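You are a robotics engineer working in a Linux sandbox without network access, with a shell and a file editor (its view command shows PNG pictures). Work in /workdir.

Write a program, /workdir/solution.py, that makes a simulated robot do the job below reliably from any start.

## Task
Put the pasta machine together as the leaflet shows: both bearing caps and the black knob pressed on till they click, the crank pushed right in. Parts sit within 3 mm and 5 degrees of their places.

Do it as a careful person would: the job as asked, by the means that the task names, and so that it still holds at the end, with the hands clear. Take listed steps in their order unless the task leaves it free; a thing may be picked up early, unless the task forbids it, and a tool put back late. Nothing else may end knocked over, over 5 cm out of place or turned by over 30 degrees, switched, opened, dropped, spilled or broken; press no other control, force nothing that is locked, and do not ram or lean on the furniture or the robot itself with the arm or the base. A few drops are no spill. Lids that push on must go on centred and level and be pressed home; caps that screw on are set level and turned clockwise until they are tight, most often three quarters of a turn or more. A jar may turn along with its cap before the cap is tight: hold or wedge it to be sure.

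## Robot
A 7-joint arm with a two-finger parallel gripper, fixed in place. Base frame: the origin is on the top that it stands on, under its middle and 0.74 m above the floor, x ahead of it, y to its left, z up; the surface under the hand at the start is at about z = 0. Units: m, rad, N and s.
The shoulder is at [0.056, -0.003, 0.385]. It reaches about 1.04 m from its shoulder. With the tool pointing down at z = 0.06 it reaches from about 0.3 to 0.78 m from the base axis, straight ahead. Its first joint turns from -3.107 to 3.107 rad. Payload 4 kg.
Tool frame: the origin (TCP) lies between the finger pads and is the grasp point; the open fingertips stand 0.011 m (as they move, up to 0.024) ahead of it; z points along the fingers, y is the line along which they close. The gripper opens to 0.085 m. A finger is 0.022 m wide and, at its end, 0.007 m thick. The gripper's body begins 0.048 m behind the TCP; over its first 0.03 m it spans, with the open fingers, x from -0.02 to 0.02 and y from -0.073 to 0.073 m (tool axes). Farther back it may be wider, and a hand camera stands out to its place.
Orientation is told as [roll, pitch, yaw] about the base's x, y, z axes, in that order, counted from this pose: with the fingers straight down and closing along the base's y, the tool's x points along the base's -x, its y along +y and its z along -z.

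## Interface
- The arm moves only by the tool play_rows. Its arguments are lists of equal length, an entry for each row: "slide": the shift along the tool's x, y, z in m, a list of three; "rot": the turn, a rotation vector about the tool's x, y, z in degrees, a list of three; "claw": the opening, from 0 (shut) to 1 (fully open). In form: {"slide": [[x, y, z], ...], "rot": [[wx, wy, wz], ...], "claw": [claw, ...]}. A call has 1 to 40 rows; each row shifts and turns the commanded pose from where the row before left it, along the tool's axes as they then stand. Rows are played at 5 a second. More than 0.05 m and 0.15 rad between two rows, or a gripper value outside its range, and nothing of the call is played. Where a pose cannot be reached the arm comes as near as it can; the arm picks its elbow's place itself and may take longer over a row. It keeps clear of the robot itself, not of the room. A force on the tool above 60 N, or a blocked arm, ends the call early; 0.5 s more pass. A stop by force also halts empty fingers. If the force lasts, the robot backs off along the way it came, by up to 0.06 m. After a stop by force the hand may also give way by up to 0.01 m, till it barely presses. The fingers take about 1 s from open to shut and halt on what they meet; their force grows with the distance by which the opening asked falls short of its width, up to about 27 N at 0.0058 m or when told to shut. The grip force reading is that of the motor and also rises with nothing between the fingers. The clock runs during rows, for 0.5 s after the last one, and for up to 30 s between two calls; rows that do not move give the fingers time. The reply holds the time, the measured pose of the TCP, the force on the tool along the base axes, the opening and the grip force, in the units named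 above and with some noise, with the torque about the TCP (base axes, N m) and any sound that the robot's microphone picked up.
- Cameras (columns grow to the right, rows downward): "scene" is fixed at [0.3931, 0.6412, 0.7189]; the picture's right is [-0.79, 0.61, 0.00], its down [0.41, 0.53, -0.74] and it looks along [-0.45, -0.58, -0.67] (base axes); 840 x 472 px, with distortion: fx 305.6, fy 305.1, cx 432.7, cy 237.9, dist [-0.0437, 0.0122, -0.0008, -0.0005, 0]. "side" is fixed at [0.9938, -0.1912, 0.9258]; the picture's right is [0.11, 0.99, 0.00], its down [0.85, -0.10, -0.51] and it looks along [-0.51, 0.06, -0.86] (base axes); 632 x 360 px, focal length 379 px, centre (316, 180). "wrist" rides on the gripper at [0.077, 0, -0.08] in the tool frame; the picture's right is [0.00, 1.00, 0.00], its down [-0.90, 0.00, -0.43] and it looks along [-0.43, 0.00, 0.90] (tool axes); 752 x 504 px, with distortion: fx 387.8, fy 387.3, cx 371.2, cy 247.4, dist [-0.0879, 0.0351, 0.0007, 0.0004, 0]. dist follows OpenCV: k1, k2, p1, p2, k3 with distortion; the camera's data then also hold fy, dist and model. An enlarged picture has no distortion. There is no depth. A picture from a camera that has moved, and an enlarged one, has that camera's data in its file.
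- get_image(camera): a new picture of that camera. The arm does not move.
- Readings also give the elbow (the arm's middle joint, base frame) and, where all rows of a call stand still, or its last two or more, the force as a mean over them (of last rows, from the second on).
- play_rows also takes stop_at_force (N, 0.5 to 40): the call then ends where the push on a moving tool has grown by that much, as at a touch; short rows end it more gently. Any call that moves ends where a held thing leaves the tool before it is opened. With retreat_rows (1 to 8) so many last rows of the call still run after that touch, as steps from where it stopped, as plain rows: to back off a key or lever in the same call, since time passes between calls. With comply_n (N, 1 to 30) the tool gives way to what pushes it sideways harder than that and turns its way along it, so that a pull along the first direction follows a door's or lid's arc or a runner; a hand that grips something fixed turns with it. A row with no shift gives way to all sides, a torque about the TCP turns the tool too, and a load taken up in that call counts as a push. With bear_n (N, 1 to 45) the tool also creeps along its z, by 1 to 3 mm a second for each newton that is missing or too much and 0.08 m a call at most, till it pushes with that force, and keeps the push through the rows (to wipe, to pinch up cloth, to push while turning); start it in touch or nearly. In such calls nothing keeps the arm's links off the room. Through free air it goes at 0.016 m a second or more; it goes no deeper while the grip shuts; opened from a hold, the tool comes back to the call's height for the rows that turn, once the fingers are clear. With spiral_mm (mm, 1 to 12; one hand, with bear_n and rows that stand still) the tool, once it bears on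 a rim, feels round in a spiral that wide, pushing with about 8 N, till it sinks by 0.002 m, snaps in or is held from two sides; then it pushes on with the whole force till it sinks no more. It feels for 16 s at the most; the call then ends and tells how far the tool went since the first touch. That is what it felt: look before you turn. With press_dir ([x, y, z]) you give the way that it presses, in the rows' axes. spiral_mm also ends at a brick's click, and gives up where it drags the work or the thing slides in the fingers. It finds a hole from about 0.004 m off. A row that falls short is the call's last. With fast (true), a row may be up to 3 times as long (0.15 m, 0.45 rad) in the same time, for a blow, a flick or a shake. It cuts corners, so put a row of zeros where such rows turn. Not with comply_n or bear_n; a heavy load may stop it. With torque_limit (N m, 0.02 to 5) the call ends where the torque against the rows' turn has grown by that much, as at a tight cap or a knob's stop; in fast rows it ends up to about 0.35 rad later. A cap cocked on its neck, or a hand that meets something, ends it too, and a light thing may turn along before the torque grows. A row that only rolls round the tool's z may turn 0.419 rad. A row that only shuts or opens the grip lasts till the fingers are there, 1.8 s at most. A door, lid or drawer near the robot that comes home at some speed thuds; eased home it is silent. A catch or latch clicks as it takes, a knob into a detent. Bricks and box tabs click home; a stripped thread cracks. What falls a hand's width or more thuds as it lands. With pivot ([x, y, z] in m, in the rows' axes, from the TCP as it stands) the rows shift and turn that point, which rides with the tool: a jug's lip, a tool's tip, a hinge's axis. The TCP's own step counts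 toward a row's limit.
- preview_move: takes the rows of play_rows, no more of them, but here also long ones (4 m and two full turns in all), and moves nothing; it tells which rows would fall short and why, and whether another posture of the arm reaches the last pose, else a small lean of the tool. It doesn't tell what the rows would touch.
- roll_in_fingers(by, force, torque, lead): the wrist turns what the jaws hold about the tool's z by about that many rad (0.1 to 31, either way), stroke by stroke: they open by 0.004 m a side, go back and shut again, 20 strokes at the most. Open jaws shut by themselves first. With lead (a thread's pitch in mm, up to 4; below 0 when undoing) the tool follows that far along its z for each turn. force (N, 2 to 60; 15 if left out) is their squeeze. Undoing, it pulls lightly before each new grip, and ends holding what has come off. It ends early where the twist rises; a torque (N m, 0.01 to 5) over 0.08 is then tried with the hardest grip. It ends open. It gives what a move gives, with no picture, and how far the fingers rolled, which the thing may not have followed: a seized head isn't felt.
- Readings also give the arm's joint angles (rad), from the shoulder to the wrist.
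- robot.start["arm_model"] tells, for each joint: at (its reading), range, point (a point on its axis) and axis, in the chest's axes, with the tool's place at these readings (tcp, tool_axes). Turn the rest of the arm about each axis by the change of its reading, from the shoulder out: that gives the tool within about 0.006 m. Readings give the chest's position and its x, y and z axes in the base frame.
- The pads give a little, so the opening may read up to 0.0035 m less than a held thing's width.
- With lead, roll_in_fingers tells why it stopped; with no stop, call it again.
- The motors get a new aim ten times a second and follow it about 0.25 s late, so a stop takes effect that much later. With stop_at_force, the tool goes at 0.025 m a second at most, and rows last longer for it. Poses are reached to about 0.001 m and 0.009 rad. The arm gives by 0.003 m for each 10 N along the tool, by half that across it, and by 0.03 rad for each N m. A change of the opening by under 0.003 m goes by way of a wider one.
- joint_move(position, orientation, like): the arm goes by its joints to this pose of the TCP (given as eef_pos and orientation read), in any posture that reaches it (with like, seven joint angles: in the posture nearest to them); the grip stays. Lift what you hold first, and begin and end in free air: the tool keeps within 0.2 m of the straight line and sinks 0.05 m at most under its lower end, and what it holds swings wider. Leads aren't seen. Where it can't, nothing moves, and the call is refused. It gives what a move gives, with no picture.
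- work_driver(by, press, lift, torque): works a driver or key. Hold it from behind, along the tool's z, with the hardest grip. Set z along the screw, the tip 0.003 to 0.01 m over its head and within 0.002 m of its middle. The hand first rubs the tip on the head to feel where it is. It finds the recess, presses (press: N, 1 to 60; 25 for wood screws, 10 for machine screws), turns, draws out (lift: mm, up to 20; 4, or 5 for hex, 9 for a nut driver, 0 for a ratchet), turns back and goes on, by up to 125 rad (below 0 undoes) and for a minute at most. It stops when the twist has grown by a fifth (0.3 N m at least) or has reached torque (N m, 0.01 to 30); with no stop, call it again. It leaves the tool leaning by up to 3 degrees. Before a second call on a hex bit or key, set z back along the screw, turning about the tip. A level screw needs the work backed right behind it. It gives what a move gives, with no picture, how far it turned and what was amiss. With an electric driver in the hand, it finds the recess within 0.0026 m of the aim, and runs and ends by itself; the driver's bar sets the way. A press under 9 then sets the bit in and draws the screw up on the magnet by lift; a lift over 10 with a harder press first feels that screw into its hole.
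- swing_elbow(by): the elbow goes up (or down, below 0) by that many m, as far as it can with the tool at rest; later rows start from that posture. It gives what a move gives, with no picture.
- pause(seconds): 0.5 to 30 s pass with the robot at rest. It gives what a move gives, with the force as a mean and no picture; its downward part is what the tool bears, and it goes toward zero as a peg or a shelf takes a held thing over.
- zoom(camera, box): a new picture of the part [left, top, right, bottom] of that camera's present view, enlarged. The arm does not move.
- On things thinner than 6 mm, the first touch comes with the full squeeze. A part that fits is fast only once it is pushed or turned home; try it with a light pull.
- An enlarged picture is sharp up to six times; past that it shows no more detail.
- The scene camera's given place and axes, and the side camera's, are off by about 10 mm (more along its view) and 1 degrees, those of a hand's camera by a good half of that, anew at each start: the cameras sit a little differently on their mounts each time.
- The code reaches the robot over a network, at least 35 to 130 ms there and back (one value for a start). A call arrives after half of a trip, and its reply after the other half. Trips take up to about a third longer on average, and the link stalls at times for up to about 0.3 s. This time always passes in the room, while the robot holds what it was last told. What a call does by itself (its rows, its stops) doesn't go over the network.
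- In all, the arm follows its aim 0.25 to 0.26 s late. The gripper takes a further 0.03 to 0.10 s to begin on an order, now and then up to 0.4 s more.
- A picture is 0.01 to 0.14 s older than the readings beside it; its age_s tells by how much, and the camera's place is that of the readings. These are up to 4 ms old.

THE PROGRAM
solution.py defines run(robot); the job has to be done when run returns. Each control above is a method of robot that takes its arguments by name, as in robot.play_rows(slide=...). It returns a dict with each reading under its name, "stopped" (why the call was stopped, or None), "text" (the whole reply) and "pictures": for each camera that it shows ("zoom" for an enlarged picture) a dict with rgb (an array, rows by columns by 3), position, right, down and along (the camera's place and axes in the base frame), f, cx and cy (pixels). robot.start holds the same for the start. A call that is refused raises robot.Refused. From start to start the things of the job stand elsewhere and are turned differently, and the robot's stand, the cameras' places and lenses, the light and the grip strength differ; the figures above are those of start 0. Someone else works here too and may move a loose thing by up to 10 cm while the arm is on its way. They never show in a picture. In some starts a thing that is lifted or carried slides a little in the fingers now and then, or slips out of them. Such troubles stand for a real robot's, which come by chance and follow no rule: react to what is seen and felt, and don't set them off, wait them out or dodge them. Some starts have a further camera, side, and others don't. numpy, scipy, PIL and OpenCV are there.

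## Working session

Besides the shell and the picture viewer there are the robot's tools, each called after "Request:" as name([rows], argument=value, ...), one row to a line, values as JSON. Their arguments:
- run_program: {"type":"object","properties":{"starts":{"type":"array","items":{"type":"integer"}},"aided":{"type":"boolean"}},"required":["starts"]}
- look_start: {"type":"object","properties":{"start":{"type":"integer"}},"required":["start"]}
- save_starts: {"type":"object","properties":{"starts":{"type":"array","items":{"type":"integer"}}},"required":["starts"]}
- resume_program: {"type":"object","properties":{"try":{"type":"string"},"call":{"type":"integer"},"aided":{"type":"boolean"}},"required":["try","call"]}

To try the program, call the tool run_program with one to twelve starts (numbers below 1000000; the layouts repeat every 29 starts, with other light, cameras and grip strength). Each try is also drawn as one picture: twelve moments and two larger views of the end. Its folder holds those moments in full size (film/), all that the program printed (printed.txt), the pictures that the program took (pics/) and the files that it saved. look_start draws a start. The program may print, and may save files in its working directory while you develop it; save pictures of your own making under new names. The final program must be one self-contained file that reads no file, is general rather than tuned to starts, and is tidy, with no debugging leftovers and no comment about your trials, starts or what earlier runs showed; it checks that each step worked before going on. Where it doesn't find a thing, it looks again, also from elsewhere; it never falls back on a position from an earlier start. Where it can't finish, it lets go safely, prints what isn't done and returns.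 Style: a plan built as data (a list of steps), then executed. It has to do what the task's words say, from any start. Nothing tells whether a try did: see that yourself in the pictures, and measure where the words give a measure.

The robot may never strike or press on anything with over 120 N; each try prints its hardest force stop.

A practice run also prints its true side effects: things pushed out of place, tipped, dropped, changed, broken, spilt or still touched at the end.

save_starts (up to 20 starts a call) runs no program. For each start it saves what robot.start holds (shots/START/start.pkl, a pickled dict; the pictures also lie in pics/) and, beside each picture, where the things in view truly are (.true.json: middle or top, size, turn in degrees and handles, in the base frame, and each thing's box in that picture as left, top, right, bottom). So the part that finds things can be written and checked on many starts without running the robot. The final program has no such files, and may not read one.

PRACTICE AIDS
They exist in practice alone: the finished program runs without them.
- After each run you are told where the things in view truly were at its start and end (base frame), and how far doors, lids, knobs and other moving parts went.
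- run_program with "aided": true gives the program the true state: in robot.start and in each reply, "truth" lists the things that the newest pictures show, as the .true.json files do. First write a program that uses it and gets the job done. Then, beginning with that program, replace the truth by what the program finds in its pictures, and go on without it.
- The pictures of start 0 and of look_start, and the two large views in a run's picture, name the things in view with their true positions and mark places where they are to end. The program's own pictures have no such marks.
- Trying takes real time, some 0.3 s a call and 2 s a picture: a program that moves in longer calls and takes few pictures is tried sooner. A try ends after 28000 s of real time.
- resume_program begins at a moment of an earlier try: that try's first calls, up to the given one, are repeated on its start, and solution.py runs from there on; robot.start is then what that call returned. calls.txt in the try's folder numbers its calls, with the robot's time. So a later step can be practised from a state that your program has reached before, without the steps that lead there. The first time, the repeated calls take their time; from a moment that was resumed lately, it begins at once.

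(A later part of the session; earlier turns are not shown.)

```bash
cd /workdir && grep -h "seated crank" runs/03[234]_*/log.txt | sed 's/.*#[0-9]* #[0-9]* //; s/  */ /g' | paste - - | head -40; grep -h " pushed " runs/03[34]_*/log.txt | sed 's/  */ /g' | cut -c1-130
```

```text
0.86 [[-0.38 -0.84 -0.27] [ 6.49 -0.98 -0.1 ]]	0.83 [[ 1.58 -1.67 -0.62] [ 0.02 -0.24 3.04]]
0.85 [[ 1.16 -1.19 -0.33] [ 7.57 -1.2 0.35]]	0.88 [[ 1.07 -0.83 -0.13] [ 0.89 -0.27 2.82]]
0.88 [[ 0.95 -0.69 -0.21] [ 7.11 -1.18 0.21]]	0.87 [[ 0.75 -0.3 -0.04] [-0.41 -0.11 2.69]]
0.68 [[0. 6.14 2.22] [ 9.61 -0.54 -0.95]]	0.86 [[ 0.52 -1.06 0.01] [0.08 0.24 2.78]]
0.73 [[0.59 1.24 3.07] [ 6.3 -1.2 -0.14]]	0.81 [[ 0.62 -0.68 -0.01] [ 0.75 -0.08 2.5 ]]
0.66 [[-0.36 5.52 1.99] [10.77 -0.2 -0.95]]	0.84 [[ 0.33 -0.88 -0.37] [ 0.8 -0.28 2.44]]
0.89 [[ 2.53 -0.34 -0.04] [ 7.34 -1.24 0.78]]	0.79 [[ 0.41 -0.69 -0.09] [0.06 0.07 2.46]]
0.82 [[ 0.27 1.08 -0.26] [ 9.84 -0.72 -0.22]]	0.79 [[ 0.56 -0.56 -0.15] [0.74 0.08 2.26]]
0.70 [[ 0.76 -1. -0.05] [ 7.41 -1. 0.03]]	0.82 [[ 0.75 -0.45 0.59] [-0.24 0.53 2.67]]
0.76 [[1.22 0.25 1.53] [ 5.86 -1.36 -0.07]]	0.80 [[ 0.67 -0.86 -0.05] [ 0.35 -0.12 2.73]]
0.85 [[-1.39 -0.97 -0.16] [ 6.03 -0.94 -0.19]]	0.85 [[ 1.07 -0.51 0.14] [ 0.11 -0.2 2.7 ]]
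0.65 [[0.05 5.9 1.91] [10.23 -0.51 -0.92]]	0.87 [[ 0.74 -0.74 0.02] [-0.77 0.39 2.79]]
0.55 [[ 0.32 -0.35 0. ] [-0.07 -0.48 -0.14]]	0.86 [[ 0.75 -0.64 -0.3 ] [ 0.32 -0.47 2.82]]
0.69 [[0.9 1.83 3.8 ] [ 6.16 -1.21 0. ]]	0.87 [[ 0.97 -0.59 0.58] [0.76 0.35 2.88]]
0.88 [[-0.06 -0.88 0.02] [14.07 -1.23 -0.24]]	0.90 [[ 0.68 -0.97 0.15] [ 1.36 -0.25 2.64]]
0.83 [[ 1.54 -1.43 -0.32] [ 7.6 -1.16 0.48]]	0.86 [[ 0.6 -0.47 0.33] [ 0.43 -0.29 2.5 ]]
0.88 [[ 1.6 -0.86 -0.25] [ 7.17 -1.22 0.47]]	0.89 [[ 0.98 -0.71 0.22] [-0.78 0.42 2.66]]
0.82 [[ 1.58 -0.93 -0.34] [ 7.15 -1.16 0.42]]	0.86 [[ 0.29 -0.41 0.29] [0.11 0.09 2.61]]
0.86 [[-0.78 -0.96 -0.11] [ 3.68 -0.65 0.02]]	0.89 [[ 0.96 -0.6 0.22] [-0.36 0.06 2.86]]
0.77 [[1.02 0.71 1.95] [ 6.75 -1.19 -0.05]]	0.86 [[ 0.67 -0.94 -0.05] [0.5 0.07 2.74]]
0.85 [[ 9.01 -0.63 -0.36] [ 7.35 -0.91 4.23]]	0.87 [[ 0.53 -0.73 -0.01] [0.56 0.08 2.5 ]]
0.88 [[ 8.94 -0.71 -0.21] [ 7.13 -0.96 4.25]]	0.88 [[ 1.03 -0.79 0.23] [0.38 0.27 2.82]]
0.88 [[ 6.83 -0.69 -0.08] [ 0.9 -0.66 3.83]]	0.83 [[ 0.96 -0.94 -0.16] [-0.22 -0.3 2.81]]
0.88 [[ 7.17 -0.72 0.09] [ 2.79 -0.26 3.71]]	0.86 [[ 0.82 -0.64 -0.02] [-0.12 -0.16 2.83]]
0.81 [[ 8.29 -0.47 -0.01] [ 8.54 -0.67 4.38]]	0.88 [[ 0.73 -0.5 0.31] [-0.18 0.16 2.88]]
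0.83 [[ 8.91 -1.03 -0.12] [ 7.31 -0.95 4.4 ]]	0.84 [[ 0.62 -0.88 0.05] [-0.01 0.12 2.95]]
0.74 [[8.42 1.28 1.52] [ 7.53 -0.47 3.85]]	0.78 [[ 0.99 -0.19 -0.12] [0.09 0.1 2.62]]
0.85 [[ 9.16 -0.88 -0.25] [ 7.47 -0.82 4.28]]	0.89 [[ 0.57 -0.28 0.05] [-0.45 -0.01 2.35]]
0.88 [[ 9.79 -0.57 0.03] [ 7.29 -0.87 4.59]]	0.88 [[ 1.22 -0.42 0.37] [-0.53 0.23 2.51]]
0.89 [[ 9.52 -1.04 -0.12] [ 7.58 -0.92 4.23]]	0.90 [[ 0.68 -1.17 0.13] [0.27 0.1 2.55]]
0.76 [[ 8.56 -0.17 1.4 ] [ 7.09 -0.98 4.1 ]]	0.79 [[ 0.57 -1.27 -0.24] [ 0.19 -0.15 2.5 ]]
0.85 [[ 9.19 -0.41 0.3 ] [ 7.89 -0.77 4.31]]	0.84 [[ 0.86 -0.72 -0.03] [-0.17 0.11 2.29]]
 555 821s pushed [[0.14 0.16 0.51] [ 0.19 0.01 -0.27]] [-0.8, 1.6, -0.6] stopped in row 20: TOUCH
 709 1306s pushed [[ 0.33 -0.05 -0.6 ] [ 0.32 -0.29 -0.08]] [-1.1, 0.9, -0.8] stopped in row 20: TOUCH
 500 699s pushed [[ 0.27 -0.15 -0.02] [ 0.02 -0.04 -0.38]] [-0.6, 0.2, -0.1] stopped in row 16: TOUCH
 507 722s pushed [[-0.77 0.15 0.08] [ 0.15 -0.12 -0.31]] [-1.9, 0.1, 0.4] stopped in row 19: TOUCH
 565 850s pushed [[ 0.41 -0.11 0.01] [0.06 0.03 0.14]] [1.2, 1.6, -0.6] stopped in row 19: TOUCH
 513 723s pushed [[-0.18 -0.17 0.02] [ 0.03 -0.14 -0.07]] [0.2, 0.2, -0.7] stopped in row 21: TOUCH
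 603 840s pushed [[ 0.04 -0.07 -0.14] [ 0.02 -0.05 0.02]] [0.7, 1.4, 0.1] stopped in row 17: TOUCH
 495 695s pushed [[-0.05 0.31 -0.31] [ 0.05 -0.5 -0.22]] [-0.3, 0.3, 5.0] stopped in row 21: TOUCH
 554 831s pushed [[-0.1 0.48 0.24] [ 0.15 -0.19 -0.01]] [-0.7, 0.7, -0.1] stopped in row 21: TOUCH
 627 946s pushed [[0.19 0.13 0.19] [ 0.23 -0.21 -0.11]] [-1.1, 1.2, 0.3] stopped in row 21: TOUCH
 550 845s pushed [[0.18 0.65 0.17] [-0.26 -0.23 -0.22]] [-1.0, 0.7, -0.5] stopped in row 17: TOUCH
 642 1023s pushed [[ 0.11 0.6 -0.15] [-0.37 0.2 -0.46]] [-0.5, 1.2, -0.2] stopped in row 19: TOUCH
 605 990s pushed [[ 0.48 0.38 -0.42] [ 0.04 -0.39 0.16]] [-0.7, 0.4, -1.0] stopped in row 20: TOUCH
 538 841s pushed [[0.01 0.02 0.13] [ 0.04 -0.16 -0.22]] [-0.1, 0.7, -0.2] stopped in row 20: TOUCH
 514 714s pushed [[0.26 0.18 0.14] [ 0.05 -0.15 -0.3 ]] [-1.7, 1.2, -0.9] stopped in row 18: TOUCH
 471 712s pushed [[ 0.14 -0.13 -0.05] [ 0.23 -0.43 -0.18]] [0.1, 1.3, -0.5] stopped in row 17: TOUCH
 478 675s pushed [[0.29 0.8 0.19] [-0.21 -0.33 -0.55]] [-0.5, 0.6, 0.3] stopped in row 20: TOUCH
 566 788s pushed [[ 0.13 0.33 -0.07] [ 0.1 -0.32 -0.13]] [0.3, 0.8, -1.4] stopped in row 21: TOUCH
 505 841s pushed [[ 0.47 0.03 -0.26] [ 0.19 -0.12 0.06]] [-0.2, 0.4, -0.2] stopped in row 19: TOUCH
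 507 786s pushed [[0.04 0.01 0.35] [-0.26 -0.37 -0.24]] [-0.1, 1.2, -0.1] stopped in row 20: TOUCH
 503 702s pushed [[0.14 0.52 0.45] [ 0.02 -0.07 -0.39]] [0.2, 1.8, 0.0] stopped in row 23: TOUCH
 562 861s pushed [[0.44 0.48 0.11] [ 0.16 -0.03 -0.07]] [-0.9, 0.4, -0.2] stopped in row 20: TOUCH
 781 1523s pushed [[ 0.4 0.32 -0.19] [ 0.1 -0.07 -0.31]] [-1.0, 0.7, -0.2] stopped in row 21: TOUCH
 547 847s pushed [[ 0.55 -0.04 0.32] [ 0.12 -0.27 -0.22]] [-1.4, 0.6, -0.9] stopped in row 19: TOUCH
```

```bash
cd /workdir && cp -r src src_v4 && awk 'length>120 && !/note\(/ {print FILENAME":"FNR": "length}' src/*.py | wc -l; awk 'length>120 && !/note\(/ {print FILENAME":"FNR":"$0}' src/*.py | cut -c5-
```

```text
32
20_shapes.py:136:                      *both_sides(box(76.3, 92, 18.9, 35.8, 65.9, 114.7)), box(91.9, 100.9, -37.6, 37.6, 9.9, 114.7, 2.7))]
20_shapes.py:138:             rod(Z, -125, 0, (94.6, 3.9), (105, 3.9), (106.6, 3.1)), rod(X, -13.5, 95, (100.9, 13), (124.3, 13), (125, 11.8)),
30_vision.py:25:        x, y = cv2.initUndistortRectifyMap(lens, np.array(data.get('dist', [0.0] * 5)), None, self.lens, self.size, cv2.CV_32F)
30_vision.py:64:        nearest = np.min([shape.sight(carry(inv(T), self.eye), carry(inv(T), self.eye + rays)) for shape, T in things], 0)
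30_vision.py:130:    clear, offsets, worth = (np.concatenate([getattr(m, key) for m in matches]) for key in ('clear', 'offsets', 'worth'))
40_arm.py:39:    elbow = SHOULDER + UPPER_ARM * np.array([np.sin(lean) * np.cos(heading), np.sin(lean) * np.sin(heading), np.cos(lean)])
40_arm.py:59:    if spans.min() < WRIST_RANGE[0] - slack or spans.max() > WRIST_RANGE[1] + slack or norm(wrists[:, :2], axis=1).min() < FOLDED - slack:
40_arm.py:175:                self.call('joint_move', T, position=T[:3, 3].tolist(), orientation=angles.tolist(), like=joints.tolist())
50_find.py:71:                seen, shown = (cv2.warpPerspective(image, picture.matrix @ cells, GRID[::-1], flags=cv2.WARP_INVERSE_MAP | way)
50_find.py:92:            scores[np.abs(wrap(np.radians(yaws - yaws[k]) * 360 / span)) < 0.5, max(i - 4, 0):i + 5, max(j - 4, 0):j + 5] = 0
55_hunt.py:7:TURNS_OVER = Rotation.concatenate([Rotation.create_group('O'), Rotation.from_rotvec(np.outer([1, 3, 5, 7], [np.pi / 4, 0, 0]))])
55_hunt.py:95:        places = np.float32(centre * [1, 1, 0] + random.uniform([-0.25, -0.25, 0], [0.25, 0.25, 0.2], (batches * count, 3)))
55_hunt.py:96:        chance = np.exp(5 * np.mean([clue.colour_at(places) for clue in self.clues], 0) - places[:, Z] / 0.1 - self.beyond(places) / 0.01)
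55_hunt.py:117:        for count, size in zip(np.geomspace(len(merits), survivors, rounds).astype(int), np.geomspace(8 * MM, MM, rounds)):
55_hunt.py:158:            return Sighting(T, evidence, evidence / sum(Match(picture, shape, T, [], 4).worth.sum() / 2 for picture in pictures))
60_plan.py:59:               holds=across(Y, 16, (0, 0, 5), (28, 0, 5), (55, 0, 5)) + across(Z, 16.4, (0, 0, 8.2), (28, 0, 8.2), (55, 0, 8.2))
60_plan.py:61:ROLLER = Kind('steel roller', roller_shape(), 25, (0, 0, 0), 7, tilt=10, lift=20, rests=(shift(z=20.2), shift(z=12.5)), weight=2.8, spin=X,
60_plan.py:69:           holds=across(Y, 21.8, (0, 0, 25)) + across(X, 21.8, (0, 0, 25)) + across(Y, 55.4, (0, 0, 9), (25, 0, 9), (50, 0, 9))
60_plan.py:72:              holds=across(Y, 48, (0, 0, 34), (20, 0, 34), (0, 0, 14), (20, 0, 14)) + across(Z, 44.5, (0, 18, 22.2), (20, 18, 22.2)))
60_plan.py:75:             holds=all_round(10, (35, 0, 0)) + all_round(21, (98, 67.9, 0)) + across(X, 10, (55.8, 34, 0)) + across(Z, 10, (55.8, 34, 0)))
65_hand.py:102:                room = min(self.clearance(np.vstack([points + 0.005 * UP, points + 0.055 * UP]), part, TABLE), inside + 15)
65_hand.py:104:                    spots.append((norm((spot[:3, 3] - part.middle)[:2]) + 2 * abs(norm(spot[:3, 3]) - 0.5) - room / 70, spot))
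65_hand.py:278:            return np.sum(np.maximum(np.minimum(steps / 3, 4) - rooms, 0) + 3 * np.maximum(-rooms, 0)) + 2 * (1 - way[Z])
70_job.py:138:            yield Grip(abs(tilt - kind.tilt) / 10 + abs(offset) / 10 + strain(part.pose @ T), T, kind.width, kind.width + 14)
70_job.py:225:        seats = [(rank, step.seat @ lean @ turn(Z, twin)) for rank, lean in enumerate(step.leans) for twin in step.kind.twins]
70_job.py:245:        roomy = (spot for spot in spots if reachable(T := spot @ tipped @ grip.pose) and strain(T) < 1.7 and within_reach(T)
70_job.py:247:                 and all(bench.hand_room(pose(UP * 4 * MM) @ T @ shift(z=-back), grip.opening, part) > 8 for back in (0, 40)))
70_job.py:251:                    suits = any(self.can_take(stand_in, replace(g, pose=inv(landing.rest) @ g.pose)) for g in landing.onward)
70_job.py:333:        part, grip = Part(hand.held.kind, hand.tool @ hand.in_hand), Grip(0, inv(hand.in_hand), hand.width, hand.width + 10)
70_job.py:422:        poses = [(abs(tilt) / 5, seat @ shift(z=height) @ side @ TOOL_DOWN @ turn(Y, tilt) @ shift(z=-finger_reach(gap)))
70_job.py:444:        hanging = seat @ SOCKET_MOUTH @ from_vector(np.array([0, 0, 0, 0, sideways, droop])) @ inv(SOCKET_MOUTH) @ pose((out, 0, 0))
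70_job.py:478:                     for rank, (distance, tilt) in enumerate(itertools.product((180, 220, 260), tilts)) for heading in headings]
```

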